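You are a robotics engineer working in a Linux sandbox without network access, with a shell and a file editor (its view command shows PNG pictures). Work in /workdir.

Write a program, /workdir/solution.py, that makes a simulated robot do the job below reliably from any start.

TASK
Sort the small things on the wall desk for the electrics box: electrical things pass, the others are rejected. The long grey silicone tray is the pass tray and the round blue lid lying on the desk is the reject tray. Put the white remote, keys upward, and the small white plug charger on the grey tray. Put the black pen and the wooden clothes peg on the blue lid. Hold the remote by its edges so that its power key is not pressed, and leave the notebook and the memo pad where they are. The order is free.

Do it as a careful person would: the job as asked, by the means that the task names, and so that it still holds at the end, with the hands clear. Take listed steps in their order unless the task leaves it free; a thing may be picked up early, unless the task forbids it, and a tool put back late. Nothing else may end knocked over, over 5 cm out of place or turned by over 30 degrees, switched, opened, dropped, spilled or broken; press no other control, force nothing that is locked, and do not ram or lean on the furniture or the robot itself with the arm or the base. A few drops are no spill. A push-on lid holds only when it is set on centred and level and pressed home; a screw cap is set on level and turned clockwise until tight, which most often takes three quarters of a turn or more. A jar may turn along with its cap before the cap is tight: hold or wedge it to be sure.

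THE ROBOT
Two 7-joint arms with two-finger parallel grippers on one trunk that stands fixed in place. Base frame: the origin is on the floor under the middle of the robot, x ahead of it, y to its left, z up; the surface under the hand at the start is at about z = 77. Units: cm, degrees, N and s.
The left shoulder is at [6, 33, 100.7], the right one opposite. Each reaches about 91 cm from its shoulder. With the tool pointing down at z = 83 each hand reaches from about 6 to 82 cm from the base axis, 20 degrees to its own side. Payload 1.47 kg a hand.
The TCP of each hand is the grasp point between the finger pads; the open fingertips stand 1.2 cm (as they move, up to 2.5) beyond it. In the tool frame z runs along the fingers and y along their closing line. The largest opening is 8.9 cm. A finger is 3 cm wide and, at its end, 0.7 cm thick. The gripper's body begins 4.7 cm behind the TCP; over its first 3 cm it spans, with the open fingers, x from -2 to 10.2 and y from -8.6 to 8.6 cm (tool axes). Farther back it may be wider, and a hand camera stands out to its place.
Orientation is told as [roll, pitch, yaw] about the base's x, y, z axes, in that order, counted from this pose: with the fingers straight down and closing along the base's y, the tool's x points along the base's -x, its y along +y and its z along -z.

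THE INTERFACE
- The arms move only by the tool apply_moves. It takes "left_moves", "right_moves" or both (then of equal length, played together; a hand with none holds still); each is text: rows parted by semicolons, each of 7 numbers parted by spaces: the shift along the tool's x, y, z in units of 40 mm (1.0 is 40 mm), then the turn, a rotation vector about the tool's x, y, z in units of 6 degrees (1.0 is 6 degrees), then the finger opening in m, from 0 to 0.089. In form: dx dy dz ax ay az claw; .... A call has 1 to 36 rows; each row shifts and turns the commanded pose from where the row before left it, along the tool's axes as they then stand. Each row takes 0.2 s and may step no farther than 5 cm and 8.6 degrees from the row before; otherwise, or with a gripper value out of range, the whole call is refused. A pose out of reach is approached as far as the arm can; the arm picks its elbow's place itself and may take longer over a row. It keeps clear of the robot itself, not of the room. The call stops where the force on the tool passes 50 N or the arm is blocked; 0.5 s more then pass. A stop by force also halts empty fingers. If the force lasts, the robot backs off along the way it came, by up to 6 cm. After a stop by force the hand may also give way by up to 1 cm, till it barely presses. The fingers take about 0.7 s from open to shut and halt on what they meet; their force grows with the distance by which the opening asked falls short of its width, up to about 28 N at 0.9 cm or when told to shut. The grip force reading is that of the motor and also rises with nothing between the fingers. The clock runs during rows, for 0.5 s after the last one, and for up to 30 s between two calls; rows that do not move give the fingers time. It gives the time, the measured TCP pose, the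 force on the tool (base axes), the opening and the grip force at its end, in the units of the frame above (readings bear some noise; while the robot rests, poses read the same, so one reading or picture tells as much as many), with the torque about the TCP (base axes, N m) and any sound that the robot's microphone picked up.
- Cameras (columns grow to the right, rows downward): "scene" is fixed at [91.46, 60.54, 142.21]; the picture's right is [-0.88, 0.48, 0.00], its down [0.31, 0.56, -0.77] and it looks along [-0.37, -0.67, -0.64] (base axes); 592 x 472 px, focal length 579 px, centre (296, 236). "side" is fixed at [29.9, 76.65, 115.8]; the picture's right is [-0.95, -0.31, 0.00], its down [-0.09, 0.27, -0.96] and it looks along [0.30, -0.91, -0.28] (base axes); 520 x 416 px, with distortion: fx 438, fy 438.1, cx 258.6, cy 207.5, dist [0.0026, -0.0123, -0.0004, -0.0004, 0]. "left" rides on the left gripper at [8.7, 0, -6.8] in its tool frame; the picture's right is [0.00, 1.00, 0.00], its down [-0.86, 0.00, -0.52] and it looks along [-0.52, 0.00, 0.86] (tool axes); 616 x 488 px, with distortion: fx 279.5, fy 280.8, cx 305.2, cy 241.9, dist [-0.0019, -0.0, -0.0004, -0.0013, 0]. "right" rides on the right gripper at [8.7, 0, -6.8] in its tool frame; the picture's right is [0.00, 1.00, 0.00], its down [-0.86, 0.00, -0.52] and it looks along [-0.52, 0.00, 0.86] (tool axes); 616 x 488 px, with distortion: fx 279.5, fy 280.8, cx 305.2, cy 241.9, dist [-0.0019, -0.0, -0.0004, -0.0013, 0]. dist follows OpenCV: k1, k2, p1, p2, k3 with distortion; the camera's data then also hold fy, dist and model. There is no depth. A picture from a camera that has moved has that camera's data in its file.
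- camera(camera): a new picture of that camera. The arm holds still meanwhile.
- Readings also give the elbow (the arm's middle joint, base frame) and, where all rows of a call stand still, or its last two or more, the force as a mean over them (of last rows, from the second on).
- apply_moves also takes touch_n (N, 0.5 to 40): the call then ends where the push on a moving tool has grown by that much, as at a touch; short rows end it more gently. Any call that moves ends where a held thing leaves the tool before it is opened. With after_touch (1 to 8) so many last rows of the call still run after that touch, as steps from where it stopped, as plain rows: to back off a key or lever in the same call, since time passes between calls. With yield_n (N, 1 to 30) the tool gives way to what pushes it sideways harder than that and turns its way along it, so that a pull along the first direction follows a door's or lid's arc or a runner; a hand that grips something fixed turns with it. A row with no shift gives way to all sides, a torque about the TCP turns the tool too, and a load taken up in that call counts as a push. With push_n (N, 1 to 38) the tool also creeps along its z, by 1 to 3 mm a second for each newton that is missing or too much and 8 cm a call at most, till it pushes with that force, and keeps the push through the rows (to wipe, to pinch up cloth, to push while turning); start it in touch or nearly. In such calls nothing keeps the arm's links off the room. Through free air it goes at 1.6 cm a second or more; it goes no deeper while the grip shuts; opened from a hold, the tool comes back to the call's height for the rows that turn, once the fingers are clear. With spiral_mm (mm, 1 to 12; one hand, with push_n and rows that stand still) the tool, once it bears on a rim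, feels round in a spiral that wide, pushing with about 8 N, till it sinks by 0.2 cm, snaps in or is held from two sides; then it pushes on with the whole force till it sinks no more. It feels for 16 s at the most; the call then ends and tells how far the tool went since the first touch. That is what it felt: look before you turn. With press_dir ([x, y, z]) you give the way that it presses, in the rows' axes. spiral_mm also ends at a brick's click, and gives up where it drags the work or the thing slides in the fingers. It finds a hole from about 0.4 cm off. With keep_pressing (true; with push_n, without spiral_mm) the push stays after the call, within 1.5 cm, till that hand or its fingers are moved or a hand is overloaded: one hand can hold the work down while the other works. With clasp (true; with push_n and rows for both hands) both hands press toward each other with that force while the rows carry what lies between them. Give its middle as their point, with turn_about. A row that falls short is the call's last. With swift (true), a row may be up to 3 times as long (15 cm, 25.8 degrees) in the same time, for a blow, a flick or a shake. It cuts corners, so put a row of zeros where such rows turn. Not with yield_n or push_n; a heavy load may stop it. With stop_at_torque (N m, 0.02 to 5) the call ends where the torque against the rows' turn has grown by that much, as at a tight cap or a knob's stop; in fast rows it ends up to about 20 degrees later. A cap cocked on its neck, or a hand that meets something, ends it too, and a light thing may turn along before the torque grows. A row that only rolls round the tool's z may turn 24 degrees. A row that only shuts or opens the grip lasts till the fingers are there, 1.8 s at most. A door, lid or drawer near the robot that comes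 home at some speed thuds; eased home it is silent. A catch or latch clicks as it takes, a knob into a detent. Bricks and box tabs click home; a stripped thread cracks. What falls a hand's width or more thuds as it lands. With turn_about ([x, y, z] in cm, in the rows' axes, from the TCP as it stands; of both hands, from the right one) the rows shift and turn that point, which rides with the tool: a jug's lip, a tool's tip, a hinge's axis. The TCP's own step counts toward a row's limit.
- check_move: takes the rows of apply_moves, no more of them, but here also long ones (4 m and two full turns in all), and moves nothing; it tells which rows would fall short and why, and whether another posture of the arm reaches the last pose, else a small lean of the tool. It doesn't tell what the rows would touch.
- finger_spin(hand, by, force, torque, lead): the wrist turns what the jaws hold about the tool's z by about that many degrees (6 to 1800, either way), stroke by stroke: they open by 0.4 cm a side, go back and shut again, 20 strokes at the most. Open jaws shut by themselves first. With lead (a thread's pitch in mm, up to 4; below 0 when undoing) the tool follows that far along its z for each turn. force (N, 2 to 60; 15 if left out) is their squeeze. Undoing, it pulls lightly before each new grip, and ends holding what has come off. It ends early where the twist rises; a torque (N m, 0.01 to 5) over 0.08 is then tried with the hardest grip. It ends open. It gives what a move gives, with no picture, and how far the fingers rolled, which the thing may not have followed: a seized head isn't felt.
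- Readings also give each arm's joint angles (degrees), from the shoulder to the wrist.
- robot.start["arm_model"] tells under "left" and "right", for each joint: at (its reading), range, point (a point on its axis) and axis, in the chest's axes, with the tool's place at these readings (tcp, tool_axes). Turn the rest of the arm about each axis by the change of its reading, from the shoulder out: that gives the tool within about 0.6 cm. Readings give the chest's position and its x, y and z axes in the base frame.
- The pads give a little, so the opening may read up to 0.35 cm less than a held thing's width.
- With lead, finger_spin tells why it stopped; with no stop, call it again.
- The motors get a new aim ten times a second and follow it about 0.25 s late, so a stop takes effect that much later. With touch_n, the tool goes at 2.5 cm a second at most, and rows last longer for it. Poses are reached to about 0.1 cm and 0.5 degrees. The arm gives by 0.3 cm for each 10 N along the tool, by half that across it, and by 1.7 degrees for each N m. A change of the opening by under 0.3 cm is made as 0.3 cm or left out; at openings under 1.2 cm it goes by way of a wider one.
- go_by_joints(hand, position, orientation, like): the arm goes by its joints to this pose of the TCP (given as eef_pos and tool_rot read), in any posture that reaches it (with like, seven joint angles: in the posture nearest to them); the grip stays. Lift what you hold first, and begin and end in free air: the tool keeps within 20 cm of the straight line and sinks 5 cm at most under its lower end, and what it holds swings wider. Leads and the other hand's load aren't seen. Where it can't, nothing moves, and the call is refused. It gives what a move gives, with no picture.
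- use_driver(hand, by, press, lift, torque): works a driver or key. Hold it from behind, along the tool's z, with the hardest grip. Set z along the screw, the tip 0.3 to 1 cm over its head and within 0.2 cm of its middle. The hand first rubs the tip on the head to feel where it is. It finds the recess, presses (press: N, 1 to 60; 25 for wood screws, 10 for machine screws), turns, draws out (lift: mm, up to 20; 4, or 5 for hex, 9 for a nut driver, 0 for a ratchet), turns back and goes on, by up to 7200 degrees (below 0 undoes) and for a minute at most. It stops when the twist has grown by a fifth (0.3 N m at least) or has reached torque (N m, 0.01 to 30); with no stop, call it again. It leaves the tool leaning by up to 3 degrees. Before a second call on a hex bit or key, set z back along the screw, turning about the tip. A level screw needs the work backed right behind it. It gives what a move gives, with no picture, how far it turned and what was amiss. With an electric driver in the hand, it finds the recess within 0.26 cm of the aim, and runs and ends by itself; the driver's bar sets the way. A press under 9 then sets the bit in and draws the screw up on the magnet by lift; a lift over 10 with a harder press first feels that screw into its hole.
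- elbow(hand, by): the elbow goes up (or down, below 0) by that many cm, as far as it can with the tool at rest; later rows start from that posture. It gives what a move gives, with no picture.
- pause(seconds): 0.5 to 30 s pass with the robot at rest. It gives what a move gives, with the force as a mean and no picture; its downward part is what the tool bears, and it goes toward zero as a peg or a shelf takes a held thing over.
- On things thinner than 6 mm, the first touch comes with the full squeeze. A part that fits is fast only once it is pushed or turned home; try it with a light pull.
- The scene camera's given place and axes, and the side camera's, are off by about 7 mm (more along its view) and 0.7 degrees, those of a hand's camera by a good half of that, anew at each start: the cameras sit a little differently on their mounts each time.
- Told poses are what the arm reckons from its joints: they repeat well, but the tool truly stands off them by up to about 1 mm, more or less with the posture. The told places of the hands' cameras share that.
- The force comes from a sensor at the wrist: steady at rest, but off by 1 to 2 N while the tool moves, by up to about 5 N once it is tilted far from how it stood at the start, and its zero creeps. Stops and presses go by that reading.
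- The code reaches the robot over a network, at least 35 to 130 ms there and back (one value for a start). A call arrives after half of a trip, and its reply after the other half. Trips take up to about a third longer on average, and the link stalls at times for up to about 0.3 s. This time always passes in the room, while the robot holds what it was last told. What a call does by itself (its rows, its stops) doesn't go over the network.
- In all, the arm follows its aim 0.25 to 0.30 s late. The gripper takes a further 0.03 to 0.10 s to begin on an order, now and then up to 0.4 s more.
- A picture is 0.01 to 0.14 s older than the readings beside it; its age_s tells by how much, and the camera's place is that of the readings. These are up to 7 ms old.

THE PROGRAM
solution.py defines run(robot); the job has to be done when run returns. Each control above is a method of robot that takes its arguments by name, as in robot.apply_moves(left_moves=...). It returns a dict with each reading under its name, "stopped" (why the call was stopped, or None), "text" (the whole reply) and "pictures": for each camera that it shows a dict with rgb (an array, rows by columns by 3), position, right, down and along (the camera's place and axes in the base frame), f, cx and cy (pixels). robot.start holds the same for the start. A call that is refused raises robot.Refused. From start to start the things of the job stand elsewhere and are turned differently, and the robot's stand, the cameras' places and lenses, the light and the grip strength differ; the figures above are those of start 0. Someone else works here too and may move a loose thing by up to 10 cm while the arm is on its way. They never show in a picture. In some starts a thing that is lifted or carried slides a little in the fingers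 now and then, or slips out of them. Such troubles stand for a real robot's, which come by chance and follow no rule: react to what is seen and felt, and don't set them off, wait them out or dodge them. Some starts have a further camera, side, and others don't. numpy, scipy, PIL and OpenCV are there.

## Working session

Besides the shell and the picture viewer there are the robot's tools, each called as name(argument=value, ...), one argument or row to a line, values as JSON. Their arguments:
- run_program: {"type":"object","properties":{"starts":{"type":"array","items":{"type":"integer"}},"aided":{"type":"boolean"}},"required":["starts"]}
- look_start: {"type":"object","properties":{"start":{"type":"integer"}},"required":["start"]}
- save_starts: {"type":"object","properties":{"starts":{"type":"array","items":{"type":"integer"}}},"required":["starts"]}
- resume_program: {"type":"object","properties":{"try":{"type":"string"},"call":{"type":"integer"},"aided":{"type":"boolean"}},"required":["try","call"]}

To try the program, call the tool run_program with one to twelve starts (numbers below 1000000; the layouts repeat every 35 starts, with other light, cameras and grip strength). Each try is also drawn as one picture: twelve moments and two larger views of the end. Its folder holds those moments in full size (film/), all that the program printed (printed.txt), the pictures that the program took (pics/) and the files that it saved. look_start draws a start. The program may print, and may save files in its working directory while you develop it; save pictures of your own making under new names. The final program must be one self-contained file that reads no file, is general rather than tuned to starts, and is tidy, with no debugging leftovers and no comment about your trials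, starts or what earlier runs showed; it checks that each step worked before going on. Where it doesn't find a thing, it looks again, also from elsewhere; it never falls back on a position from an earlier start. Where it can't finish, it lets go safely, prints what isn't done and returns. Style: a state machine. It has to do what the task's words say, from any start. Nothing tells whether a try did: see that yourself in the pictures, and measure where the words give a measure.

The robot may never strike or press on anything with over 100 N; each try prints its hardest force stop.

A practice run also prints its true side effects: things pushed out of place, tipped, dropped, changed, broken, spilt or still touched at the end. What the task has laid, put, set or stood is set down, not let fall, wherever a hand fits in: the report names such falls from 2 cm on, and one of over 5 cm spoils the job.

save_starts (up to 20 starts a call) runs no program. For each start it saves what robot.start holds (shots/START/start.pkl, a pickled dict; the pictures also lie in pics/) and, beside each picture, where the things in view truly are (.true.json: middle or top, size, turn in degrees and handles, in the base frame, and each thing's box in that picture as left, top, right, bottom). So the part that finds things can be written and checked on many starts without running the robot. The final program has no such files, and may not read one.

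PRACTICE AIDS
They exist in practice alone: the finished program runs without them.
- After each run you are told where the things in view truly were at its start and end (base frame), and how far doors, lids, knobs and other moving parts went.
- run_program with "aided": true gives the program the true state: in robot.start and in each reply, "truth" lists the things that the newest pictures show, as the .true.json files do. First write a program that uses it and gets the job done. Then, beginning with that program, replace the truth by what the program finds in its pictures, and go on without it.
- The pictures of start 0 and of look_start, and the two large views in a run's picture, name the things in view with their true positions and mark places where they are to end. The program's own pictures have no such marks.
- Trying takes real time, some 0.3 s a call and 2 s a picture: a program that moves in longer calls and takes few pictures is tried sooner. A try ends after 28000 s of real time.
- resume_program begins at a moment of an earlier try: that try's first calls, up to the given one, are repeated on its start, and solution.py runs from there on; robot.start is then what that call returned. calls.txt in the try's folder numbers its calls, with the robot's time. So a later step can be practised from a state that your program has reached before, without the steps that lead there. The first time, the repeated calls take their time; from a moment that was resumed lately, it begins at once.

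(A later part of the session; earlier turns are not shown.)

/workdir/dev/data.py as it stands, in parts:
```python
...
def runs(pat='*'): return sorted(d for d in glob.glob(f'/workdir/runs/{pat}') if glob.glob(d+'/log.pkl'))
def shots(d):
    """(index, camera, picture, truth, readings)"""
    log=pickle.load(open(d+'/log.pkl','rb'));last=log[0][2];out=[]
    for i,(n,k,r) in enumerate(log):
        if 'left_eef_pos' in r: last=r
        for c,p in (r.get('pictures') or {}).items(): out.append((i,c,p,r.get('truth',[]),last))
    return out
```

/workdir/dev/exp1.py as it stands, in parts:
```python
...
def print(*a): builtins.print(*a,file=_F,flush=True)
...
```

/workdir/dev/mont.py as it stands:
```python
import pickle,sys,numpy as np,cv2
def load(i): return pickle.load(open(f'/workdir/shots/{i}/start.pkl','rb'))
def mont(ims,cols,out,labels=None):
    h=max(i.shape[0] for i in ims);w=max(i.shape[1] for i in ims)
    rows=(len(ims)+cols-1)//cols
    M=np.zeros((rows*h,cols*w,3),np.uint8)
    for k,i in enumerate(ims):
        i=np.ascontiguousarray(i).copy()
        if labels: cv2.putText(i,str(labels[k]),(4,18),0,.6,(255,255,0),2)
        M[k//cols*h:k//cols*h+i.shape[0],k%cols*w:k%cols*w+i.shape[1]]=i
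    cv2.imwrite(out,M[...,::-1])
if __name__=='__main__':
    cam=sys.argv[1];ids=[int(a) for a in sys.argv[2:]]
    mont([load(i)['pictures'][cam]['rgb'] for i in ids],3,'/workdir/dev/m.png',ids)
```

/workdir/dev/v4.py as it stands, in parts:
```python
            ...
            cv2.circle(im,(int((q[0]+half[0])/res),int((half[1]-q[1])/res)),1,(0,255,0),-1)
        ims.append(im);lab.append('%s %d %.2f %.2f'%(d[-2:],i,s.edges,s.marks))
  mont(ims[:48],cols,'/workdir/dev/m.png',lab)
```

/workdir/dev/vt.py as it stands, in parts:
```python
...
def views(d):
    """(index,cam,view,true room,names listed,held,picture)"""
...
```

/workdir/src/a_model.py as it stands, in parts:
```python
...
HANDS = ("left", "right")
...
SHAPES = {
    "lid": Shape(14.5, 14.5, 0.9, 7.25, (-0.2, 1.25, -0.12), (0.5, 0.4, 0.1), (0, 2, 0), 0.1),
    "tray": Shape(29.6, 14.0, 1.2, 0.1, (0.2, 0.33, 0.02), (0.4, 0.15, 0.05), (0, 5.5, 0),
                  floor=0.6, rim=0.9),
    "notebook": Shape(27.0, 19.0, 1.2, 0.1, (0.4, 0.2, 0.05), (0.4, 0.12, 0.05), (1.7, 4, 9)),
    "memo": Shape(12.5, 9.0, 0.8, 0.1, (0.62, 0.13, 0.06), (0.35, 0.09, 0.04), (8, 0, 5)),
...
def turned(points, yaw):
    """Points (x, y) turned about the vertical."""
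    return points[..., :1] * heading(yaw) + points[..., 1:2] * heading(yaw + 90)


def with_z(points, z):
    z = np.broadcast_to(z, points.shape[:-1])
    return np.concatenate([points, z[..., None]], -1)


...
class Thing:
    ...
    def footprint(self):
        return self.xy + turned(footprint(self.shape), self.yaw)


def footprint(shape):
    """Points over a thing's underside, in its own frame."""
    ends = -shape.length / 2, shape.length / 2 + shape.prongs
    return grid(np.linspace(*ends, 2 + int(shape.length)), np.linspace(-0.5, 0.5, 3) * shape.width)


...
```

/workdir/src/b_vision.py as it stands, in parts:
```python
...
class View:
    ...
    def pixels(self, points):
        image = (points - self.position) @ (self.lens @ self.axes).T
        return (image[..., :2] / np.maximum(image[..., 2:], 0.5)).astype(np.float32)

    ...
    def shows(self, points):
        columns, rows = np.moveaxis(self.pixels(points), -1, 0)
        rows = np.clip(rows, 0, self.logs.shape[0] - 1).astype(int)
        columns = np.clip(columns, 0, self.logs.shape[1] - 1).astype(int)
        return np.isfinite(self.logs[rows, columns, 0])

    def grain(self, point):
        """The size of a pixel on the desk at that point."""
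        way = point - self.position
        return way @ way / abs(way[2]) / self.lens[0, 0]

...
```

```bash
cd /workdir; cat src/c_plan.py src/d_hand.py
```

```text
# ---------------------------------------------------------------- planning

HOVER = 6.0                   # how far back from a grasp the hand takes its last look
TIP_CLEAR = 0.1               # fingertips above the support while they shut
LEAST_ROOM = 0.15
PAD_POINTS = grid(np.linspace(-FINGER_HALF, FINGER_HALF, 16), -np.arange(0.05, 3.0, 0.1))


@dataclass(frozen=True)
class Grip:
    """A way to take a thing between the fingers."""
    width: float
    openings: tuple           # to come down with, the roomiest first
    shifts: tuple             # (place along the thing, cost)
    turn: float = 0.0         # 0: by its sides, 90: by its ends
    rolls: tuple = (0,)
    cost: float = 0.0


ROLLS = (0, -5, 5, -10, 10, -15, 15, -20, 20)
GRIPS = {
    "pen": [Grip(1.0, (2.8, 2.0), ((0, 0), (-1.2, 1.5), (1.2, 1.5), (-2.4, 5), (2.4, 5)),
                 rolls=ROLLS[:5])],
    "peg": [Grip(1.4, (3.2, 2.4), ((0.8, 0), (0, 0.5), (1.8, 0.7), (-1.2, 2.0)), rolls=ROLLS),
            Grip(7.2, (WIDE_OPEN,), ((0, 0),), turn=90, cost=5.0)],
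    "remote": [Grip(4.8, (6.8, 5.7), ((0, 0), (-1.0, 3), (1.0, 3)))],
    "charger": [Grip(3.6, (6.0, 4.7), ((0, 0), (-0.8, 1.5), (0.8, 1.5)), rolls=ROLLS[:5]),
                Grip(6.2, (8.4,), ((0.85, 0),), turn=90, rolls=ROLLS[:5], cost=6.0)],
}


@dataclass(frozen=True)
class Grasp:
    arm: Arm
    thing: Thing
    grip: Grip
    pose: np.ndarray
    opening: float
    sink: float               # how far a rolled hand comes down while it shuts
    cost: float

    def moved_to(self, spots):
        """The hand's poses that put the held thing at spots (x, y, z, yaw)."""
        turn = spots[..., 3] - self.thing.yaw
        poses = np.broadcast_to(self.pose, spots.shape[:-1] + (6,)).copy()
        poses[..., :2] = spots[..., :2] + turned(self.pose[:2] - self.thing.xy, turn)
        poses[..., 2] += spots[..., 2] - self.thing.z - self.sink
        poses[..., 3] += turn
        return self.arm.unwound(poses)

    def load(self):
        """The held thing's underside, in the tool frame."""
        underside = with_z(self.thing.footprint(), self.thing.z + self.sink)
        return (underside - self.pose[:3]) @ tool_axes(self.pose)


def crowding(clearance, wanted):
    """A cost for having less room than wanted; infinite for too little."""
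    lack = np.maximum(1 - clearance / wanted, 0)
    return np.where(clearance > LEAST_ROOM, 6.0 * lack ** 2, np.inf)


def stance(shape, grip, opening, pitch, roll):
    """For a tilt of the hand at yaw 0: the tool's point from the middle of the
    gripped patch's foot, the sink, and the smaller of the two pads' patches."""
    pose = np.array([0, 0, 0, 0, pitch, roll], float)
    lowest = [carried(finger_points(gap), pose)[:, 2].min() for gap in (opening, grip.width)]
    height = TIP_CLEAR - min(lowest)
    sink = max(lowest[1] - lowest[0], 0.0)
    patches, middles = [], []
    for side in (-1, 1):
        pad = np.insert(PAD_POINTS + [0, finger_reach(grip.width)], 1, side * grip.width / 2, axis=1)
        pad = carried(pad, pose)
        weight = np.clip((0.9 * shape.height - (pad[:, 2] + height - sink)) / 0.1, 1e-9, 1)
        patches.append(0.02 * weight.sum())
        middles.append(weight @ pad[:, :2] / weight.sum())
    return np.append(-np.mean(middles, 0), height), sink, min(patches)


def grasps(room, arm, thing):
    """Every feasible grasp of a thing by one arm."""
    found = []
    for grip in GRIPS[thing.name]:
        for rank, opening in enumerate(grip.openings):
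            rows = []
            for pitch, roll in itertools.product(range(-35, 60, 5), grip.rolls):
                offset, sink, patch = stance(thing.shape, grip, opening, pitch, roll)
                if patch < 0.04:
                    continue
                cost = grip.cost + rank + (pitch / 25) ** 2 + (roll / 10) ** 2 + 0.1 / patch
                for flip, (shift, extra) in itertools.product((0, 180), grip.shifts):
                    yaw = thing.yaw + grip.turn + flip
                    xy = thing.xy + shift * heading(thing.yaw) + turned(offset, yaw)
                    rows.append((*xy, thing.z + offset[2], yaw, pitch, roll, sink, cost + extra))
            rows = np.array(rows)
            poses, costs = arm.unwound(rows[:, :6]), rows[:, 7]
            costs += np.maximum(arm.strain(poses), arm.strain(shifted(poses, 3 * UP)))
            keep = np.isfinite(costs)
            poses, sinks, costs = poses[keep], rows[keep, 6], costs[keep]
            costs += crowding(np.min([arm.clearance(room, backed(poses, back), opening, thing.name)
                                      for back in (0, 0.7, 2.5, HOVER)], 0), 0.9)
            found += [Grasp(arm, thing, grip, pose, opening, sink, cost)
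                      for pose, sink, cost in zip(poses, sinks, costs) if np.isfinite(cost)]
    return found


def tray_spots(room, name):
    """Places (x, y, yaw) for a thing on its tray, and a cost for each."""
    tray = room.things[GOALS[name]]
    yaws = np.arange(0, 360, 10.0)
    if tray.name == "lid":
        offsets = {"pen": [(0, 0)], "peg": grid((0, -0.8, 0.8), (-3.4, 3.4))}[name]
        spots = np.array([(*tray.xy + turned(np.array(offset), yaw), yaw)
                          for offset in offsets for yaw in yaws])
        return spots, 0.3 * np.abs(np.repeat(np.array(offsets)[:, 0], len(yaws)))
    inward = tray.yaw + 180 * (abs(wrap(tray.yaw - room.wall.yaw)) > 90)
    local = grid(span(10.5, 1.5), span(1.5, 1.5), yaws)
    spots = np.column_stack([tray.xy + turned(local, inward), inward + local[:, 2]])
    along = {"remote": -3.0, "charger": 9.0}[name]
    costs = 0.25 * np.abs(local[:, 0] - along) + 0.4 * np.abs(local[:, 1])
    costs += np.where(room.wall.distance(spots) < DESK_DEPTH - 6, 0, np.inf)
    inside = -tray.distance(underside(name, spots)).max(-1) - tray.shape.rim
    return spots, costs + crowding(inside - 0.4, 2.5)


def desk_spots(room, arms, name):
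    """Bare places on the desk where both arms can work."""
    near = room.things["lid"].xy
    near = near + room.wall.distance(near) * heading(room.wall.yaw)
    local = grid(-np.arange(10, DESK_DEPTH - 6, 3.0), np.arange(-18, 45, 3.0), np.arange(0, 360, 30))
    spots = np.column_stack([near + turned(local, room.wall.yaw), local[:, 2]])
    farthest = np.max([np.linalg.norm(spots[:, :2] - arm.shoulder[:2], axis=1) for arm in arms], 0)
    way = np.linalg.norm(spots[:, :2] - room.things[name].xy, axis=1)
    return spots, 0.3 * np.maximum(farthest - 72, 0) + 0.1 * way + np.where(way > 4, 0, np.inf)


def underside(name, spots):
    """A thing's footprint at each of several spots (x, y, yaw)."""
    return spots[:, None, :2] + turned(footprint(SHAPES[name]), spots[:, None, -1])


def free_spots(room, name, spots, costs, on):
    """Those spots where the thing lies clear of all but `on`, now as (x, y, z, yaw)."""
    outline = underside(name, spots)
    gaps = [other.distance(outline).min(-1) for other in room.others(name) if other is not on]
    costs = costs + crowding(np.min(gaps, 0) - 0.3, 2.0)
    keep = np.isfinite(costs)
    z = on.seat if on else DESK_Z
    return np.insert(spots[keep], 2, z, axis=1), costs[keep]


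def best_spot(room, grasp, spots, costs):
    """The cheapest of the spots for a held thing, with its cost."""
    arm, poses = grasp.arm, grasp.moved_to(spots)
    costs = costs + np.maximum(arm.strain(poses), arm.strain(shifted(poses, 3 * UP)))
    costs += np.abs(poses[:, 3] - grasp.pose[3]) / 150
    order = np.argsort(costs)[:120]
    order = order[np.isfinite(costs[order])]
    if not len(order):
        return None, np.inf
    poses = shifted(poses[order], (0.05 + grasp.sink) * UP)
    room_left = np.min([arm.clearance(room, backed(poses, back), grasp.opening, grasp.thing.name)
                        for back in (0, 2.5, HOVER)], 0)
    costs = costs[order] + crowding(room_left, 1.2)
    return spots[order[costs.argmin()]], costs.min()


def best_transfer(room, candidates, spots, costs):
    """The grasp and the spot that are cheapest together, with their cost."""
    best = None, None, np.inf
    for grasp in sorted(candidates, key=lambda grasp: grasp.cost):
        if not len(spots) or grasp.cost + costs.min() >= best[2]:
            break
        spot, cost = best_spot(room, grasp, spots, costs)
        if grasp.cost + cost < best[2]:
            best = grasp, spot, grasp.cost + cost
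    return best


def between(start, end, step):
    """Poses from after `start` up to `end`, in steps short enough for one row."""
    change = end - start
    count = max(np.linalg.norm(change[:3]) / step, np.abs(change[3:]).sum() / (2.7 * step), 1)
    return np.linspace(start, end, int(np.ceil(count - 1e-6)) + 1)[1:]


def trace(start, stops, step):
    return np.concatenate([between(a, b, step) for a, b in zip([start, *stops], stops)])


def route(room, arm, start, end, gap, floor, grasp=None):
    """Stops of a free way between two poses whose middle part keeps the tool's
    point at `floor` or higher, or None.  With a grasp, its thing rides along."""
    ignore = grasp.thing.name if grasp else None

    def room_along(poses):
        room_left = arm.clearance(room, poses, gap, ignore)
        if grasp:
            load = room.clearance(carried(grasp.load(), poses), 0.0, ignore)
            room_left = np.minimum(room_left, load)
        return room_left

    def drawn_in(pose, height, pull):
        inward = heading(bearing(arm.shoulder - pose[:3])) - heading(room.wall.yaw)
        inward *= pull / np.linalg.norm(inward)
        return shifted(pose, [*inward, max(height - pose[2], 0)])

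    ends = np.array([start, end])
    wanted = min(2.0, room_along(ends).min() - 0.05)
    least_slack = min(0.8, arm.slack(ends).min() - 0.2)
    ways = []
    for lift, first, last in itertools.product((0, 2, 5, 10, 16), *[(0, 3, 8, 16)] * 2):
        out, back = drawn_in(start, floor + lift, first), drawn_in(end, floor + lift, last)
        cost = (6 if grasp else 1) * lift + first + last
        ways.append((cost, [out, back, end]))
        ways.append((cost + 6, [out, np.append(out[:3], end[3:]), back, end]))
        ways.append((cost + 6, [out, np.append(back[:3], start[3:]), back, end]))
    for _, stops in sorted(ways, key=lambda way: way[0]):
        poses = trace(start, stops, 1.5)
        if (arm.slack(poses).min() > least_slack and np.abs(arm.twist(poses)).max() < 185
                and room_along(poses).min() > wanted):
            return stops
    return None


def lookouts(room, arm, target, distance):
    """Poses from which the hand's camera sees a point from that far, the best first."""
    angles = grid(np.arange(-180, 180, 15), np.arange(0, 61, 10), (0,))
    poses = np.column_stack([np.zeros((len(angles), 3)), angles])
    axes = tool_axes(poses)
    aim = axes @ (CAMERA_AIM + [0.12, 0, 0])
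    aim /= np.linalg.norm(aim, axis=1, keepdims=True)
    poses[:, :3] = target - distance * aim - axes @ CAMERA_PLACE
    poses = arm.unwound(poses)
    costs = arm.strain(poses) + crowding(arm.clearance(room, poses, WIDE_OPEN) - 2.0, 3.0)
    costs += 12 * (1 + aim[:, 2]) + np.abs(arm.twist(poses)) / 60
    costs += np.where(poses[:, 2] > DESK_Z + 9, 0, np.inf)
    return [poses[i] for i in np.argsort(costs) if np.isfinite(costs[i])]


# ---------------------------------------------------------------- the robot

ROW_SHIFT, ROW_TURN, MOST_ROWS = 4.0, 6.0, 36


class Trouble(Exception):
    """A step did not go as planned."""


class Hand:
    """Drives one arm and keeps its latest readings."""

    def __init__(self, robot, name):
        self.robot = robot
        self.name = name
        self.arm = Arm(name, robot.start)
        self.readings = robot.start
        self.opening = WIDE_OPEN

    def read(self, what):
        return np.array(self.readings[f"{self.name}_{what}"], float)

    @property
    def gap(self):
        return float(self.read("finger_gap"))

    @property
    def pose(self):
        axes = Rotation.from_euler("xyz", self.read("tool_rot"), degrees=True).as_matrix()
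        turn = Rotation.from_matrix(axes @ READING_ZERO @ FINGERS_DOWN)
        yaw, roll, pitch = turn.as_euler("ZXY", degrees=True)
        twist = self.arm.wrist_sign * self.read("joint angles")[6]
        return self.arm.unwound([*self.read("eef_pos"), yaw, -pitch, roll], twist)

    def rows(self, poses):
        poses = np.vstack([self.pose, poses])
        axes = tool_axes(poses)
        inverse = np.swapaxes(axes[:-1], 1, 2)
        shifts = (inverse @ np.diff(poses[:, :3], axis=0)[..., None])[..., 0]
        turns = Rotation.from_matrix(inverse @ axes[1:]).as_rotvec(degrees=True)
        rows = np.column_stack([shifts / ROW_SHIFT, turns / ROW_TURN])
        return "; ".join(" ".join(f"{value:.5f}" for value in (*row, self.opening / 100))
                         for row in rows)

    def follow(self, poses, **options):
        """Goes through the poses, one a row.  Tells why it was stopped, if it was."""
        for first in range(0, len(poses), MOST_ROWS):
            moves = {f"{self.name}_moves": self.rows(poses[first:first + MOST_ROWS])}
            self.readings = self.robot.apply_moves(**moves, **options)
            if self.readings["stopped"]:
                return self.readings["stopped"]
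        return None

    def go(self, stops, step=3.0):
        """Goes through the stops and makes sure that it has arrived."""
        poses = trace(self.pose, stops, step)
        stopped = self.follow(np.vstack([poses, poses[-1]]))
        miss = self.pose - stops[-1]
        if stopped or np.linalg.norm(miss[:3]) > 0.6 or np.abs(wrap(miss[3:])).max() > 3:
            raise Trouble(f"the {self.name} hand did not arrive: {stopped or 'it fell short'}")

    def feel(self, quick, slow, force):
        """Goes to one pose, then creeps to another.  Tells whether it touched something."""
        poses = np.vstack([between(self.pose, quick, 0.5), between(quick, slow, 0.08)])
        return bool(self.follow(poses, touch_n=force))

    def set_fingers(self, opening, shift=0.0):
        self.opening = opening
        self.follow(np.linspace(self.pose, shifted(self.pose, shift), 4)[[1, 2, 3, 3]])
```

```bash
cd /workdir; cat dev/exp1.py dev/data.py dev/vt.py
```

```text
import pickle,builtins
_F=open('dbg.txt','w')
def print(*a): builtins.print(*a,file=_F,flush=True)
NAMES={'air conditioner remote':('remote',90),'silicone iron rest':('tray',90),'pen':('pen',-90),'blue tub lid':('lid',0),'clothes peg':('peg',0),'plug charger':('charger',0),'notebook':('notebook',90),'memo pad':('memo',90),'wet wipes tub':('tub',0)}
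def tthing(t):
    n,dy=NAMES[t['name']];xy=np.array(t['centre'][:2]);yaw=t['yaw']+dy
    if n=='charger': xy=xy-.85*heading(yaw)
    if n=='peg': xy=xy+.38*heading(yaw+90)
    return Thing(n,xy,t['foot_top_z'][0],yaw)
class Spy:
    def __init__(s,r): s.r=r;s.start=r.start;s.Refused=r.Refused;s.log=[('start',{},r.start)];s.last=r.start
    def __getattr__(s,n):
        f=getattr(s.r,n)
        def g(**k):
            r=f(**k);s.log.append((n,k,r));s.last=r
            if n=='apply_moves':
                h='left' if 'left_moves' in k else 'right'
                print('   .',len(s.log)-1,r['clock'],h,k[h+'_moves'].count(';')+1,r[h+'_eef_pos'],r[h+'_tool_rot'],'F',r[h+'_contact_force'],'gap',r[h+'_finger_gap'],r[h+'_grip_force'],'q',r[h+'_joint angles'],'STOP '+str(r['stopped']) if r['stopped'] else '')
            return r
        return g
def run(robot):
    robot=Spy(robot)
    try: job(robot)
    finally: pickle.dump(robot.log,open('log.pkl','wb'))
def job(robot):
    room=Room();hands={h:Hand(robot,h) for h in HANDS}
    def absorb(r,show=None):
        for t in r['truth']:
            if t['name'] in NAMES:
                th=tthing(t)
                old=room.things.get(th.name)
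                if old is not None and np.linalg.norm(old.xy-th.xy)>.3: print('  MOVED',th.name,old.xy.round(1),th.xy.round(1),round(old.yaw),round(th.yaw))
                room.things[th.name]=th
                if th.name==show: print('  TRUE',t['name'],t['centre'],t['yaw'],t['tilt'],t['foot_top_z'])
            if t['name']=='right desk drawer': room.wall=Wall(-45,(t['centre'][0]-t['centre'][1])*2**-.5+28.4)
    absorb(robot.start)
    if room.wall is None: room.wall=Wall(-45,75.7 if room.things['lid'].xy@heading(-45)>64.5 else 70.7)
    def look(h,show=None): absorb(robot.camera(camera=h),show)
    def travel(h,end,gap,floor=87,grasp=None):
        st=route(room,h.arm,h.pose,end,max(gap,h.gap) if not grasp else h.gap,floor,grasp)
        if st is None: raise Trouble('no route')
        if not grasp: h.opening=gap
        h.go(st,1.5 if grasp else 3.0)
    def park(h):
        s=h.arm.shoulder
        p=h.arm.unwound([*(s[:2]+([21,8] if h.name=='left' else [22,2])),106,0,0,0])
        if np.linalg.norm(h.pose-p)>3: travel(h,p,WIDE_OPEN)
    park(hands['right'])
    L=hands['left']
    for k,name in enumerate(('lid','charger')):
        xy=room.things[name].xy; xy=xy+(room.wall.distance(xy)-24)*heading(-45)-(6 if k==0 else 4)*heading(45)
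        travel(L,lookouts(room,L.arm,np.append(xy,77),36)[0],WIDE_OPEN);look('left')
    for name in GOALS:
      for attempt in range(3):
       try:
        def plan():
            c=[g for h in hands.values() for g in grasps(room,h.arm,room.things[name])]
            return best_transfer(room,c,*free_spots(room,name,*tray_spots(room,name),room.things[GOALS[name]]))
        g,spot,cost=plan()
        if g is None: print('NO PLAN',name);break
        h=hands[g.arm.name]
        print('==',name,h.name,g.grip.turn,g.opening,g.pose.round(1),round(cost,1))
        park(hands['left' if h.name=='right' else 'right'])
        travel(h,backed(g.pose,HOVER),g.opening)
        look(h.name,name)
        if np.linalg.norm(room.things[name].xy-g.thing.xy)>.3: continue
        t=h.feel(shifted(g.pose,.7*UP),shifted(g.pose,-.9*UP),2.5)
        low=carried(finger_points(g.opening),h.pose)[:,2].min()
        planned=carried(finger_points(g.opening),g.pose)[:,2].min()-g.thing.z
        print('  touch',t,'tips over support %.2f'%(low-g.thing.z),'planned %.2f'%planned)
        p=g.pose.copy();p[2]=h.pose[2]+planned+.03
        h.follow(p[None])
        h.set_fingers(0.0,-g.sink*UP)
        up=81.5-g.thing.z if name=='pen' else 80.7-g.thing.z
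        floor=g.pose[2]+up
        h.go([shifted(h.pose,2*UP)],1.0)
        look(h.name,name)
        if h.gap<.5: print('  MISSED');h.set_fingers(g.opening);h.go([backed(h.pose,5)]);continue
        end=g.moved_to(spot);above=end.copy();above[2]=floor
        room.things[name]=g.thing
        travel(h,above,0,floor,g)
        look(h.name,name)
        t=h.feel(shifted(end,1.2*UP),shifted(end,-1.0*UP),3.0)
        print('  set touch',t,'above plan %.2f'%(h.pose[2]-end[2]))
        h.set_fingers(g.opening,(g.sink+.05)*UP)
        h.go([backed(h.pose,HOVER)],1.5)
        print('  WANTED',spot.round(1))
        room.things[name]=Thing(name,spot[:2],spot[2],spot[3])
        look(h.name,name)
        break
       except Trouble as e:
        print('TROUBLE',e)
        if h.opening==0:
            h.set_fingers(g.opening);h.go([shifted(h.pose,4*UP)])
        look(h.name,name)
    for h in hands.values(): park(h)
    look('scene')
import pickle,glob,numpy as np,cv2,re
from mont import mont
def runs(pat='*'): return sorted(d for d in glob.glob(f'/workdir/runs/{pat}') if glob.glob(d+'/log.pkl'))
def shots(d):
    """(index, camera, picture, truth, readings)"""
    log=pickle.load(open(d+'/log.pkl','rb'));last=log[0][2];out=[]
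    for i,(n,k,r) in enumerate(log):
        if 'left_eef_pos' in r: last=r
        for c,p in (r.get('pictures') or {}).items(): out.append((i,c,p,r.get('truth',[]),last))
    return out
import sys,time,pickle;sys.path.insert(0,'/workdir/dev')
from data import *
exec(open('/workdir/src/a_model.py').read()+open('/workdir/src/b_vision.py').read())
NAMES={'air conditioner remote':('remote',90),'silicone iron rest':('tray',90),'pen':('pen',-90),'blue tub lid':('lid',0),'clothes peg':('peg',0),'plug charger':('charger',0),'notebook':('notebook',90),'memo pad':('memo',90),'wet wipes tub':('tub',0)}
def tthing(t):
    n,dy=NAMES[t['name']];xy=np.array(t['centre'][:2]);yaw=t['yaw']+dy
    if n=='charger': xy=xy-.85*heading(yaw)
    if n=='peg': xy=xy+.38*heading(yaw+90)
    if n=='pen': xy=xy-.4*heading(yaw)
    return Thing(n,xy,t['foot_top_z'][0],yaw,t['tilt'] if n!='lid' else 0)
def hpose(r,h):
    axes = Rotation.from_euler("xyz", r[h+'_tool_rot'], degrees=True).as_matrix()
    yaw, roll, pitch = Rotation.from_matrix(axes @ READING_ZERO @ FINGERS_DOWN).as_euler("ZXY", degrees=True)
    return np.array([*r[h+'_eef_pos'],yaw,-pitch,roll])
def views(d):
    """(index,cam,view,true room,names listed,held,picture)"""
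    S=shots(d);M={h:Mount() for h in HANDS};things={};wall=None
    for s in S[::-1]:
        for t in s[3]:
            if t['name'] in NAMES: th=tthing(t);things[th.name]=th
            if t['name']=='right desk drawer': wall=Wall(-45,(t['centre'][0]-t['centre'][1])*2**-.5+28.4)
    if wall is None: wall=Wall(-45,75.7 if things['lid'].xy@heading(-45)>64.5 else 70.7)
    for i,c,p,T,r in S:
        listed=[]
        for t in T:
            if t['name'] in NAMES: th=tthing(t);things[th.name]=th;listed.append(th.name)
        room=Room();room.things=dict(things);room.wall=wall
        v=M[c].view(p,hpose(r,c),r[c+'_finger_gap']) if c in HANDS else View(p)
        take_desk_colour(v,room)
        yield i,c,v,room,listed,(c in HANDS and r[c+'_grip_force']>5),p
def draw(im,v,th,col):
    sh=th.shape;P=probes(sh,0)[:32];P=with_z(th.xy+turned(P[:,:2],th.yaw),th.z+P[:,2])
    for u in v.pixels(P): cv2.circle(im,(int(round(u[0]*8)),int(round(u[1]*8))),10,col,-1,shift=3)
    for pr in sh.marks:
        P=np.array(pr);P=with_z(th.xy+turned(P[:,:2],th.yaw),th.z+P[:,2])
        for u in v.pixels(P): cv2.circle(im,(int(round(u[0]*8)),int(round(u[1]*8))),8,(255,0,255),-1,shift=3)
def rgb(v):
    im=np.exp(v.logs@np.linalg.inv(COLOUR_AXES).T)-8;im[np.isnan(im)]=0;return np.ascontiguousarray(np.clip(im,0,255).astype(np.uint8))
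if __name__=='__main__':
    ims=[];lab=[]
    for i,c,v,room,listed,held,p in views('/workdir/runs/007_start3'):
        if i in (0,3,8,21,44,57,65,41) and c in HANDS:
            im=cv2.addWeighted(rgb(v),.6,p['rgb'],.6,0)
            for n in listed:
                if n!='tub': draw(im,v,room.things[n],(0,255,0))
            ims.append(im);lab.append(i)
    mont(ims,3,'/workdir/dev/m.png',lab)
```

```bash
cd /workdir; cat dev/v5.py dev/v6.py dev/v8.py dev/mont.py; ls shots; ls shots/0 shots/0/pics; ls runs/007_start3 runs/007_start3/pics | head -40
```

```text
from vt import *
cv2.setNumThreads(1)
part=int(sys.argv[1]);R=[]
for d in runs()[part::2]:
    for i,c,v,room,listed,held,p in views(d):
        if held or v.desk_colour is None: continue
        for n in SHAPES:
            if n=='tub' or n not in room.things: continue
            th=room.things[n];sh=th.shape;t0=time.time()
            xy=desk_points(v,room,1.3*coarse_reach(sh))
            if c in HANDS: xy=xy[np.linalg.norm(xy-v.position[:2],axis=1)<2.0*(v.position[2]-77)]
            if not len(xy): continue
            f=sightings(v,room,n,sh,xy)
            R.append(dict(run=d,i=i,c=c,n=n,t=time.time()-t0,listed=n in listed,vis=v.shows(with_z(th.footprint(),th.top)).mean(),grain=v.grain(np.append(th.xy,77)),
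              f=[dict(d=np.linalg.norm(s.thing.xy-th.xy),dy=wrap(s.thing.yaw-th.yaw),xy=s.thing.xy,z=s.thing.z,yaw=s.thing.yaw,e=s.edges,w=s.worst,sh=s.shown,m=s.marks,l=s.like,g=v.grain(np.append(s.thing.xy,77)),
                 on=[o.name for o in room.others(n) if o.distance(s.thing.xy)<.5]) for s in f]))
pickle.dump(R,open(f'G{part}.pkl','wb'))
import pickle,numpy as np,sys
R=pickle.load(open('G0.pkl','rb'))+pickle.load(open('G1.pkl','rb'))
GO=('pen','peg','remote','charger')
for cams in (('left','right'),('scene','side')):
  print(cams)
  for n in ('lid','tray','notebook','memo')+GO:
    Q=[r for r in R if r['n']==n and r['c'] in cams]
    T=[];F=[];miss=[]
    for r in Q:
        tol=2.0 if 'left' in cams else 4.5
        good=[s for s in r['f'] if s['d']<tol and (n=='lid' or abs((s['dy']+90)%180-90)<25)]
        if r['listed'] and r['vis']>.85 and r['grain']<.4:
            if good: s=max(good,key=lambda s:s['e']);T.append((s['e'],s['w'],s['m'],s['l'],r['run'][-11:],r['i'],r['c'],round(r['grain'],2)))
            else: miss.append((r['run'][-11:],r['i'],r['c'],'%.2f'%r['grain']))
        for s in r['f']:
            if not any(s is g for g in good) and s['sh']>.75 and s['g']<.4 and not (set(s['on'])&set(GO)): F.append((s['e'],s['w'],s['m'],s['l'],r['run'][-11:],r['i'],r['c'],round(s['d'],1),s['on'],round(s['sh'],2),round(s['g'],2))) 
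    k=lambda t:(t[0]+t[1])/2*t[3]
    T.sort(key=k);F.sort(key=k,reverse=True)
    print(n,'time %.2f'%np.max([r['t'] for r in Q]),'true',len(T),np.percentile([k(t) for t in T],[0,5,10,25,50]).round(2),'missed',len(miss),miss[:3])
    print('     false',np.round([k(t) for t in F[:40:4]],2))
    if 'left' in cams:
      for t in T[:3]: print('      T ',np.round(t[:4],2),*t[4:])
      for t in F[:3]: print('        ',np.round(t[:4],2),*t[4:])
from vt import *
R=pickle.load(open('G0.pkl','rb'))+pickle.load(open('G1.pkl','rb'))
GO=('pen','peg','remote','charger')
k=lambda s:(s['e']+s['w'])/2*s['l']
mode=sys.argv[1];want=[]
for n in sys.argv[2].split(','):
    L=[]
    for r in R:
        if r['n']!=n or r['c'] not in HANDS: continue
        isg=lambda s:s['d']<2 and (n=='lid' or abs((s['dy']+90)%180-90)<25)
        good=[s for s in r['f'] if isg(s)]
        if mode=='T' and r['listed'] and r['vis']>.85 and r['grain']<.25:
            s=max(good,key=k) if good else None
            L.append((k(s) if s else -1,r,s))
        if mode=='F':
            bad=[s for s in r['f'] if not isg(s) and s['d']>1.0 and s['sh']>.75 and s['g']<.25 and not set(s['on'])&set(GO)]
            if bad: s=max(bad,key=k);L.append((-k(s),r,s))
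    L.sort(key=lambda t:t[0]);want+=L[:int(sys.argv[3])]
out={}
for d in {w[1]['run'] for w in want}:
    for i,c,v,room,listed,held,p in views(d):
        for j,(sc,r,s) in enumerate(want):
            if (r['run'],r['i'],r['c'])==(d,i,c):
                th=Thing(r['n'],s['xy'],s['z'],s['yaw']) if s else room.things[r['n']]
                im=np.clip(cv2.addWeighted(rgb(v),.7,p['rgb'],.6,0),0,255)
                u=v.pixels(np.append(th.xy,th.top));U=v.pixels(with_z(th.footprint(),th.top));h=max(np.abs(U-u).max()*1.5,40)
                A=np.float32([[130/h,0,130-u[0]*130/h],[0,130/h,130-u[1]*130/h]]);im=cv2.warpAffine(im,A,(260,260))
                P=probes(th.shape,0)[:32]
                for q in v.pixels(with_z(th.xy+turned(P[:,:2],th.yaw),th.z+P[:,2])): cv2.circle(im,tuple((A[:,:2]@q+A[:,2]).astype(int).tolist()),1,(0,255,0) if s else (255,0,0),-1)
                cv2.putText(im,'%s %s %d%s'%(r['n'],d[-3:],i,c[0]),(3,14),0,.45,(255,255,0),1)
                if s: cv2.putText(im,'e%.2f w%.2f l%.2f m%.2f'%(s['e'],s['w'],s['l'],s['m']),(3,252),0,.45,(255,255,0),1)
                out[j]=im
mont([out[j] for j in sorted(out)],7,'/workdir/dev/m.png')
import pickle,sys,numpy as np,cv2
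def load(i): return pickle.load(open(f'/workdir/shots/{i}/start.pkl','rb'))
def mont(ims,cols,out,labels=None):
    h=max(i.shape[0] for i in ims);w=max(i.shape[1] for i in ims)
    rows=(len(ims)+cols-1)//cols
    M=np.zeros((rows*h,cols*w,3),np.uint8)
    for k,i in enumerate(ims):
        i=np.ascontiguousarray(i).copy()
        if labels: cv2.putText(i,str(labels[k]),(4,18),0,.6,(255,255,0),2)
        M[k//cols*h:k//cols*h+i.shape[0],k%cols*w:k%cols*w+i.shape[1]]=i
    cv2.imwrite(out,M[...,::-1])
if __name__=='__main__':
    cam=sys.argv[1];ids=[int(a) for a in sys.argv[2:]]
    mont([load(i)['pictures'][cam]['rgb'] for i in ids],3,'/workdir/dev/m.png',ids)
0
1
10
11
12
13
14
15
16
17
18
19
2
3
4
5
6
7
8
9
shots/0:
pics
start.pkl

shots/0/pics:
000_left.json
000_left.png
000_left.true.json
000_right.json
000_right.png
000_right.true.json
000_scene.json
000_scene.png
000_scene.true.json
000_side.json
000_side.png
000_side.true.json
runs/007_start3:
calls.txt
dbg.txt
film
film.png
log.pkl
pics
printed.txt
solution.py

runs/007_start3/pics:
000_left.json
000_left.png
000_right.json
000_right.png
000_scene.json
000_scene.png
000_side.json
000_side.png
005_left.json
005_left.png
007_left.json
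007_left.png
012_right.json
012_right.png
018_right.json
018_right.png
021_right.json
021_right.png
026_right.json
026_right.png
029_right.json
029_right.png
035_right.json
035_right.png
040_right.json
040_right.png
046_right.json
046_right.png
049_right.json
```

View /workdir/start0/pics/000_scene.png

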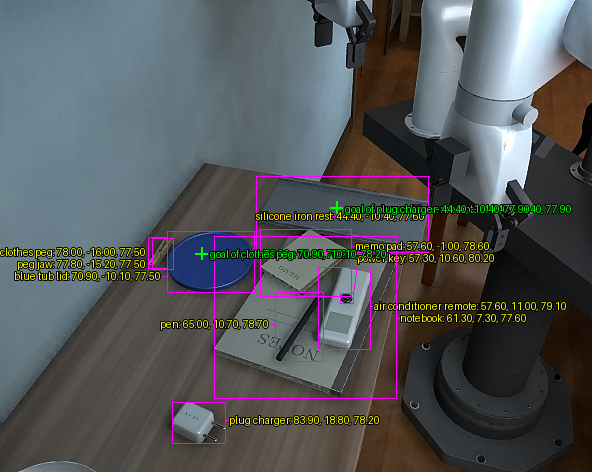

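```bash
cd /workdir/dev; cat > s1.py <<'E'
from vt import *
ims=[];lab=[]
for d in runs('007*')[:4]:
    S=shots(d);k=0
    for i,c,p,T,r in S:
        if (i==0 and c in HANDS) or (i>0 and k<2):
            ims.append(cv2.resize(p['rgb'],None,fx=.75,fy=.75,interpolation=cv2.INTER_AREA));lab.append(f'{d[-7:]} {i} {c}')
            if i>0:k+=1
mont(ims,4,'m.png',lab)
E
python s1.py; python tab.py 2>/dev/null | head -50; cat tab.py
```

```text
{'pen', 'notebook', 'peg jaw', 'wet wipes tub', 'right desk drawer', 'power key', 'air conditioner remote', 'clothes peg', 'plug charger', 'blue tub lid', 'memo pad', 'silicone iron rest'}
air conditioner remote
   0 [57.6, 11.0, 79.1] [4.8, 15.0, 1.9] -45.0 0 [78.2, 80.1] 
   1 [67.0, 8.8, 79.1] [4.8, 15.0, 1.9] -45.0 0 [78.2, 80.1] 
   2 [57.6, 11.0, 79.1] [4.8, 15.0, 1.9] -45.0 0 [78.2, 80.1] 
   3 [57.4, 11.2, 79.1] [4.8, 15.0, 1.9] -45.0 0 [78.2, 80.1] 
   4 [57.8, 10.8, 79.1] [4.8, 15.0, 1.9] -45.0 0 [78.2, 80.1] 
   5 [65.5, 14.3, 79.1] [4.8, 15.0, 1.9] -45.0 0 [78.2, 80.1] 
   6 [56.6, 26.6, 79.1] [4.8, 15.0, 1.9] -45.0 0 [78.2, 80.1] 
   7 [58.7, 14.6, 79.1] [4.8, 15.0, 1.9] -45.0 0 [78.2, 80.1] 
   8 [57.3, 11.3, 79.1] [4.8, 15.0, 1.9] -45.0 0 [78.2, 80.1] 
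   9 [58.1, 17.6, 79.1] [4.8, 15.0, 1.9] -45.0 0 [78.2, 80.1] 
   10 [57.6, 11.0, 79.1] [4.8, 15.0, 1.9] -45.0 0 [78.2, 80.1] 
   11 [55.4, 18.4, 79.1] [4.8, 15.0, 1.9] -45.0 0 [78.2, 80.1] 
   12 [60.9, 7.7, 79.1] [4.8, 15.0, 1.9] -45.0 0 [78.2, 80.1] 
   13 [65.5, 7.3, 79.1] [4.8, 15.0, 1.9] -45.0 0 [78.2, 80.1] 
   14 [62.2, 6.5, 79.1] [4.8, 15.0, 1.9] -45.0 0 [78.2, 80.1] 
   15 [68.8, 10.6, 79.1] [4.8, 15.0, 1.9] -45.0 0 [78.2, 80.1] 
   16 [64.8, 6.6, 79.1] [4.8, 15.0, 1.9] -45.0 0 [78.2, 80.1] 
   17 [57.9, 13.8, 79.1] [4.8, 15.0, 1.9] -45.0 0 [78.2, 80.1] 
   18 [57.1, 18.6, 79.1] [4.8, 15.0, 1.9] -45.0 0 [78.2, 80.1] 
   19 [58.5, 10.1, 79.1] [4.8, 15.0, 1.9] -45.0 0 [78.2, 80.1] 
blue tub lid
   0 [70.9, -10.1, 77.5] [14.6, 14.6, 1.0] -45.0 0 [77.0, 77.9] 
   1 [80.3, -12.3, 77.5] [14.6, 14.6, 1.0] -45.0 0 [77.0, 77.9] 
   2 [70.9, -10.1, 77.5] [14.6, 14.6, 1.0] -45.0 0 [77.0, 77.9] 
   3 [70.7, -9.9, 77.5] [14.6, 14.6, 1.0] -45.0 0 [77.0, 77.9] 
   4 [71.1, -10.3, 77.5] [14.6, 14.6, 1.0] -45.0 0 [77.0, 77.9] 
   5 [78.8, -6.8, 77.5] [14.6, 14.6, 1.0] -45.0 0 [77.0, 77.9] 
   6 [69.9, 5.5, 77.5] [14.6, 14.6, 1.0] -45.0 0 [77.0, 77.9] 
   7 [72.0, -6.5, 77.5] [14.6, 14.6, 1.0] -45.0 0 [77.0, 77.9] 
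   8 [70.6, -9.7, 77.5] [14.6, 14.6, 1.0] -45.0 0 [77.0, 77.9] 
   9 [71.4, -3.5, 77.5] [14.6, 14.6, 1.0] -45.0 0 [77.0, 77.9] 
   10 [70.9, -10.1, 77.5] [14.6, 14.6, 1.0] -45.0 0 [77.0, 77.9] 
   11 [68.7, -2.7, 77.5] [14.6, 14.6, 1.0] -45.0 0 [77.0, 77.9] 
   12 [74.3, -13.4, 77.5] [14.6, 14.6, 1.0] -45.0 0 [77.0, 77.9] 
   13 [78.8, -13.8, 77.5] [14.6, 14.6, 1.0] -45.0 0 [77.0, 77.9] 
   14 [75.4, -14.6, 77.5] [14.6, 14.6, 1.0] -45.0 0 [77.0, 77.9] 
   15 [82.1, -10.5, 77.5] [14.6, 14.6, 1.0] -45.0 0 [77.0, 77.9] 
   16 [78.1, -14.5, 77.5] [14.6, 14.6, 1.0] -45.0 0 [77.0, 77.9] 
   17 [71.2, -7.3, 77.5] [14.6, 14.6, 1.0] -45.0 0 [77.0, 77.9] 
   18 [70.4, -2.4, 77.5] [14.6, 14.6, 1.0] -45.0 0 [77.0, 77.9] 
   19 [71.8, -11.0, 77.5] [14.6, 14.6, 1.0] -45.0 0 [77.0, 77.9] 
clothes peg
   0 [78.0, -16.0, 77.5] [7.2, 0.6, 1.0] 47.0 0 [77.0, 78.0] 
   1 [69.3, -23.0, 77.5] [7.2, 0.6, 1.0] -124.0 0 [77.0, 78.0] 
   2 [63.3, -24.7, 77.5] [7.2, 0.6, 1.0] 21.0 0 [77.0, 78.0] 
   3 [63.8, -27.2, 77.5] [7.2, 0.6, 1.0] -129.0 0 [77.0, 78.0] 
   4 [64.2, -30.4, 77.5] [7.2, 0.6, 1.0] 18.0 0 [77.0, 78.0] 
   5 [63.1, -27.4, 77.5] [7.2, 0.6, 1.0] -139.0 0 [77.0, 78.0] 
import json,glob,sys,pickle
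def truth(i):
    T={}
    for f in glob.glob(f'/workdir/shots/{i}/pics/*.true.json'):
        for t in json.load(open(f))['things']: T[t['name']]=t
    return T
if __name__=='__main__':
    names=set()
    for i in range(20): names|=set(truth(i))
    print(names)
    for n in sorted(names):
        print(n)
        for i in range(20):
            t=truth(i).get(n)
            if t: print('  ',i,t['centre'],t.get('size'),t.get('yaw'),t.get('tilt'),t.get('foot_top_z'),t.get('axis',''))
    for i in range(20):
        s=pickle.load(open(f'shots/{i}/start.pkl','rb'))
        print(i,s['left_eef_pos'],s['left_tool_rot'],s['right_eef_pos'],s['right_tool_rot'],s['chest position'],list(s['pictures']),s['pictures']['scene']['position'],s['pictures']['scene']['f'],s['pictures']['left']['f'],s['pictures']['left']['rgb'].shape)
```

View /workdir/dev/m.png

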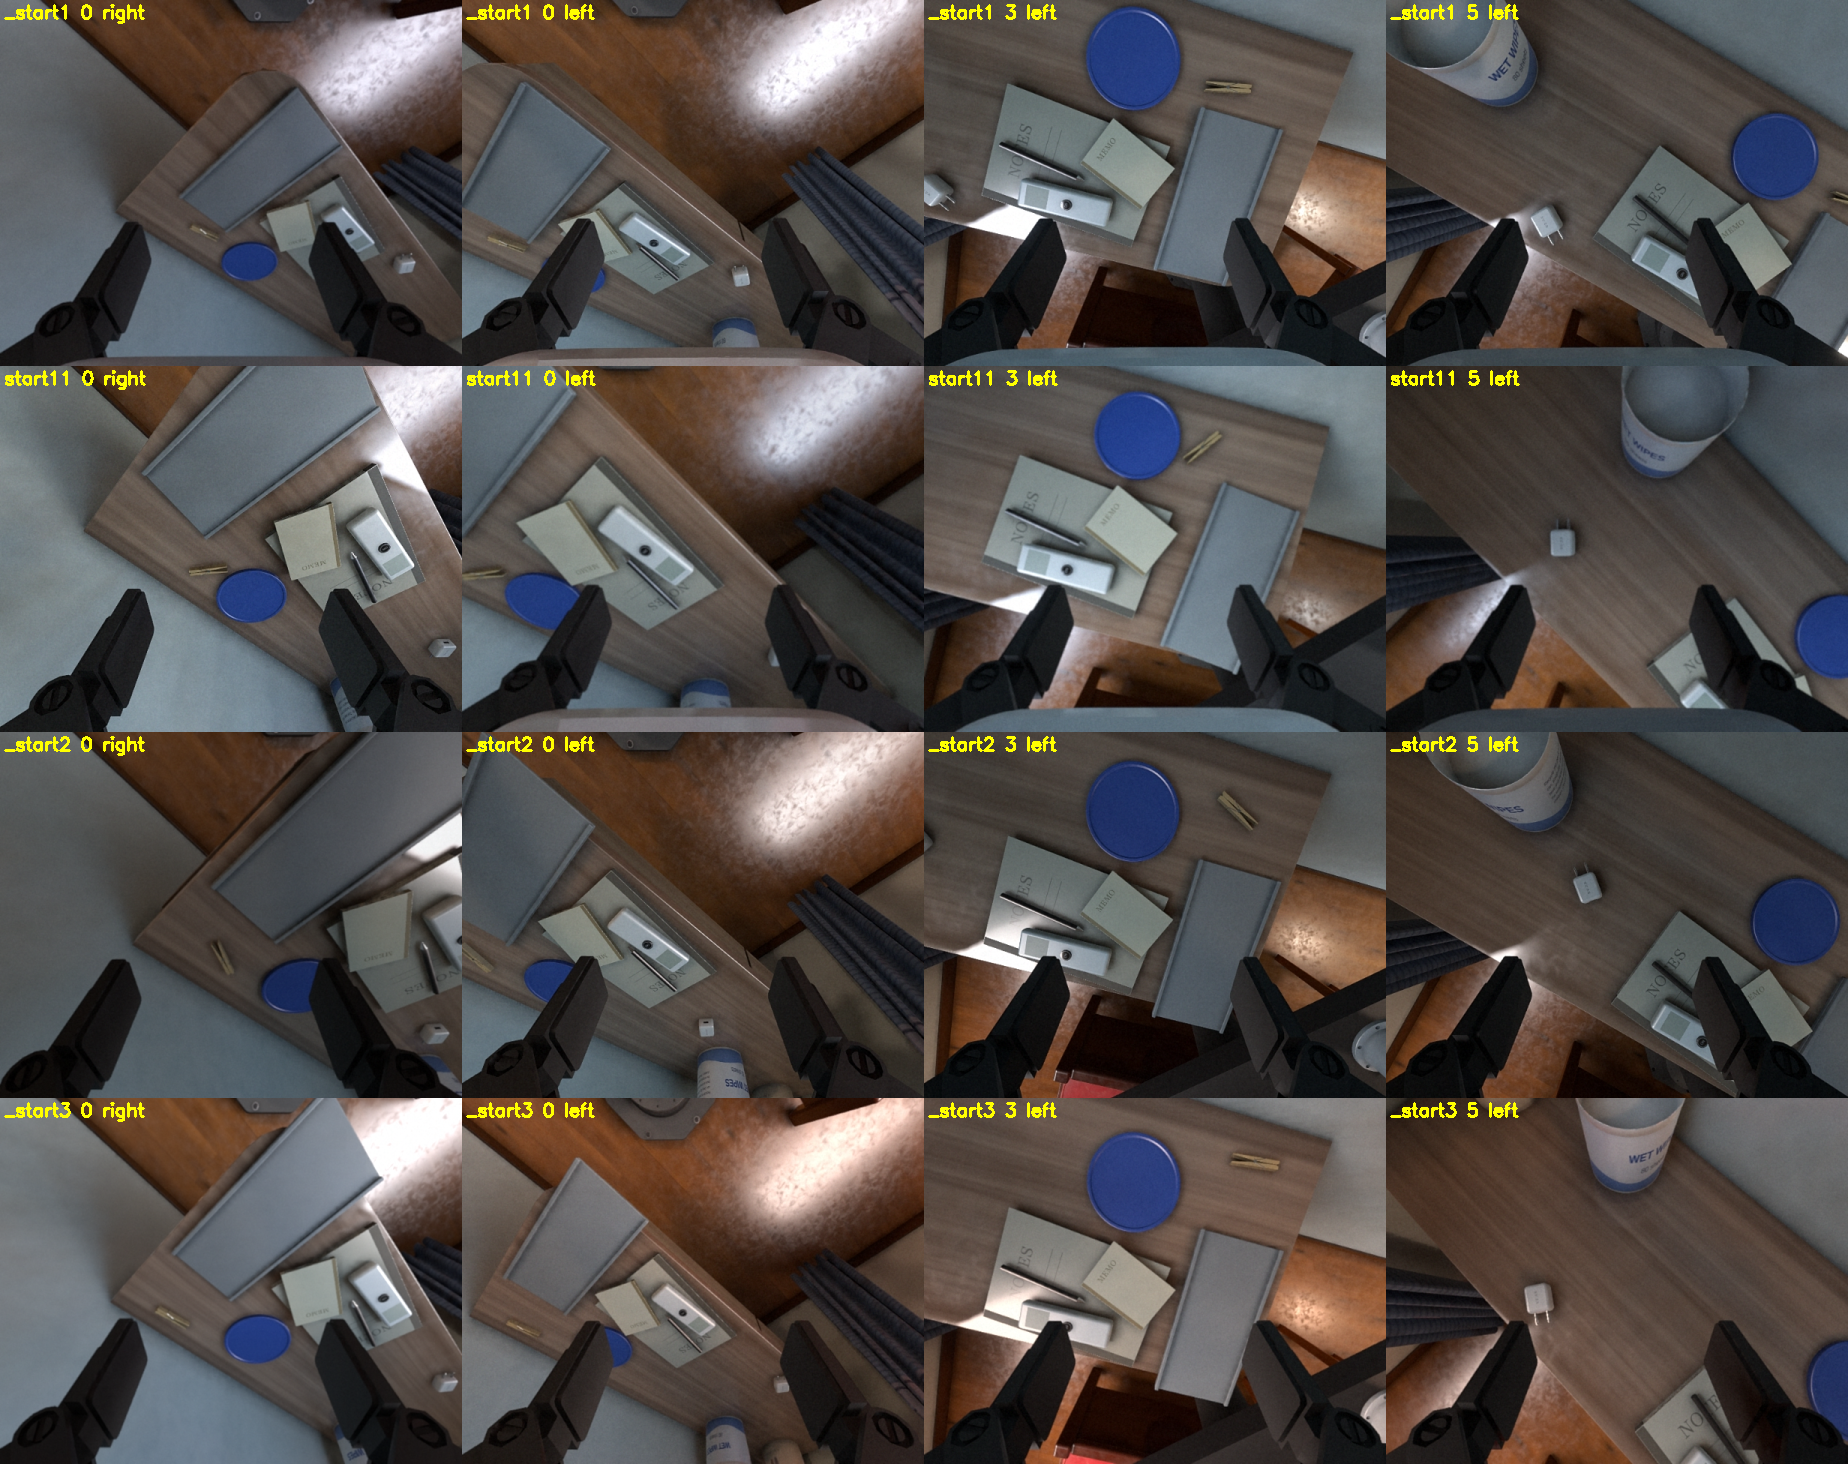

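```bash
cd /workdir/dev; cat > s2.py <<'E'
from vt import *
n=sys.argv[1];ims=[];lab=[]
sh=SHAPES[n];L=sh.length/2+2.5;W=sh.width/2+1.7;k=int(sys.argv[2])
for d in runs()[2:]:
    seen=0
    for i,c,v,room,listed,held,p in views(d):
        if c not in HANDS or n not in listed or held or i==0: continue
        th=room.things[n]
        if v.shows(with_z(th.footprint(),th.top)).mean()<.9: continue
        g=v.grain(np.append(th.xy,77))
        if g>.22: continue
        X,Y=np.meshgrid(np.arange(-L,L,1/k),np.arange(W,-W,-1/k))
        P=with_z(th.xy+turned(np.dstack([X,Y]),th.yaw),th.top-sh.bevel);U=v.pixels(P)
        und=cv2.undistort(p['rgb'],v.lens,np.array(p['dist']))
        im=cv2.remap(und,U[...,0].copy(),U[...,1].copy(),cv2.INTER_CUBIC)
        im=np.clip(im*1.4,0,255).astype(np.uint8);cv2.putText(im,'%s %d %.2f'%(d[-2:],i,g),(2,10),0,.35,(255,255,0),1)
        ims.append(im)
print(len(ims))
idx=np.random.RandomState(0).permutation(len(ims))[:int(sys.argv[3])]
mont([ims[i] for i in sorted(idx)],int(sys.argv[4]),'m.png')
E
python s2.py pen 14 84 6; cp m.png m1.png; python s2.py peg 18 70 7
```

```text
36
36
```

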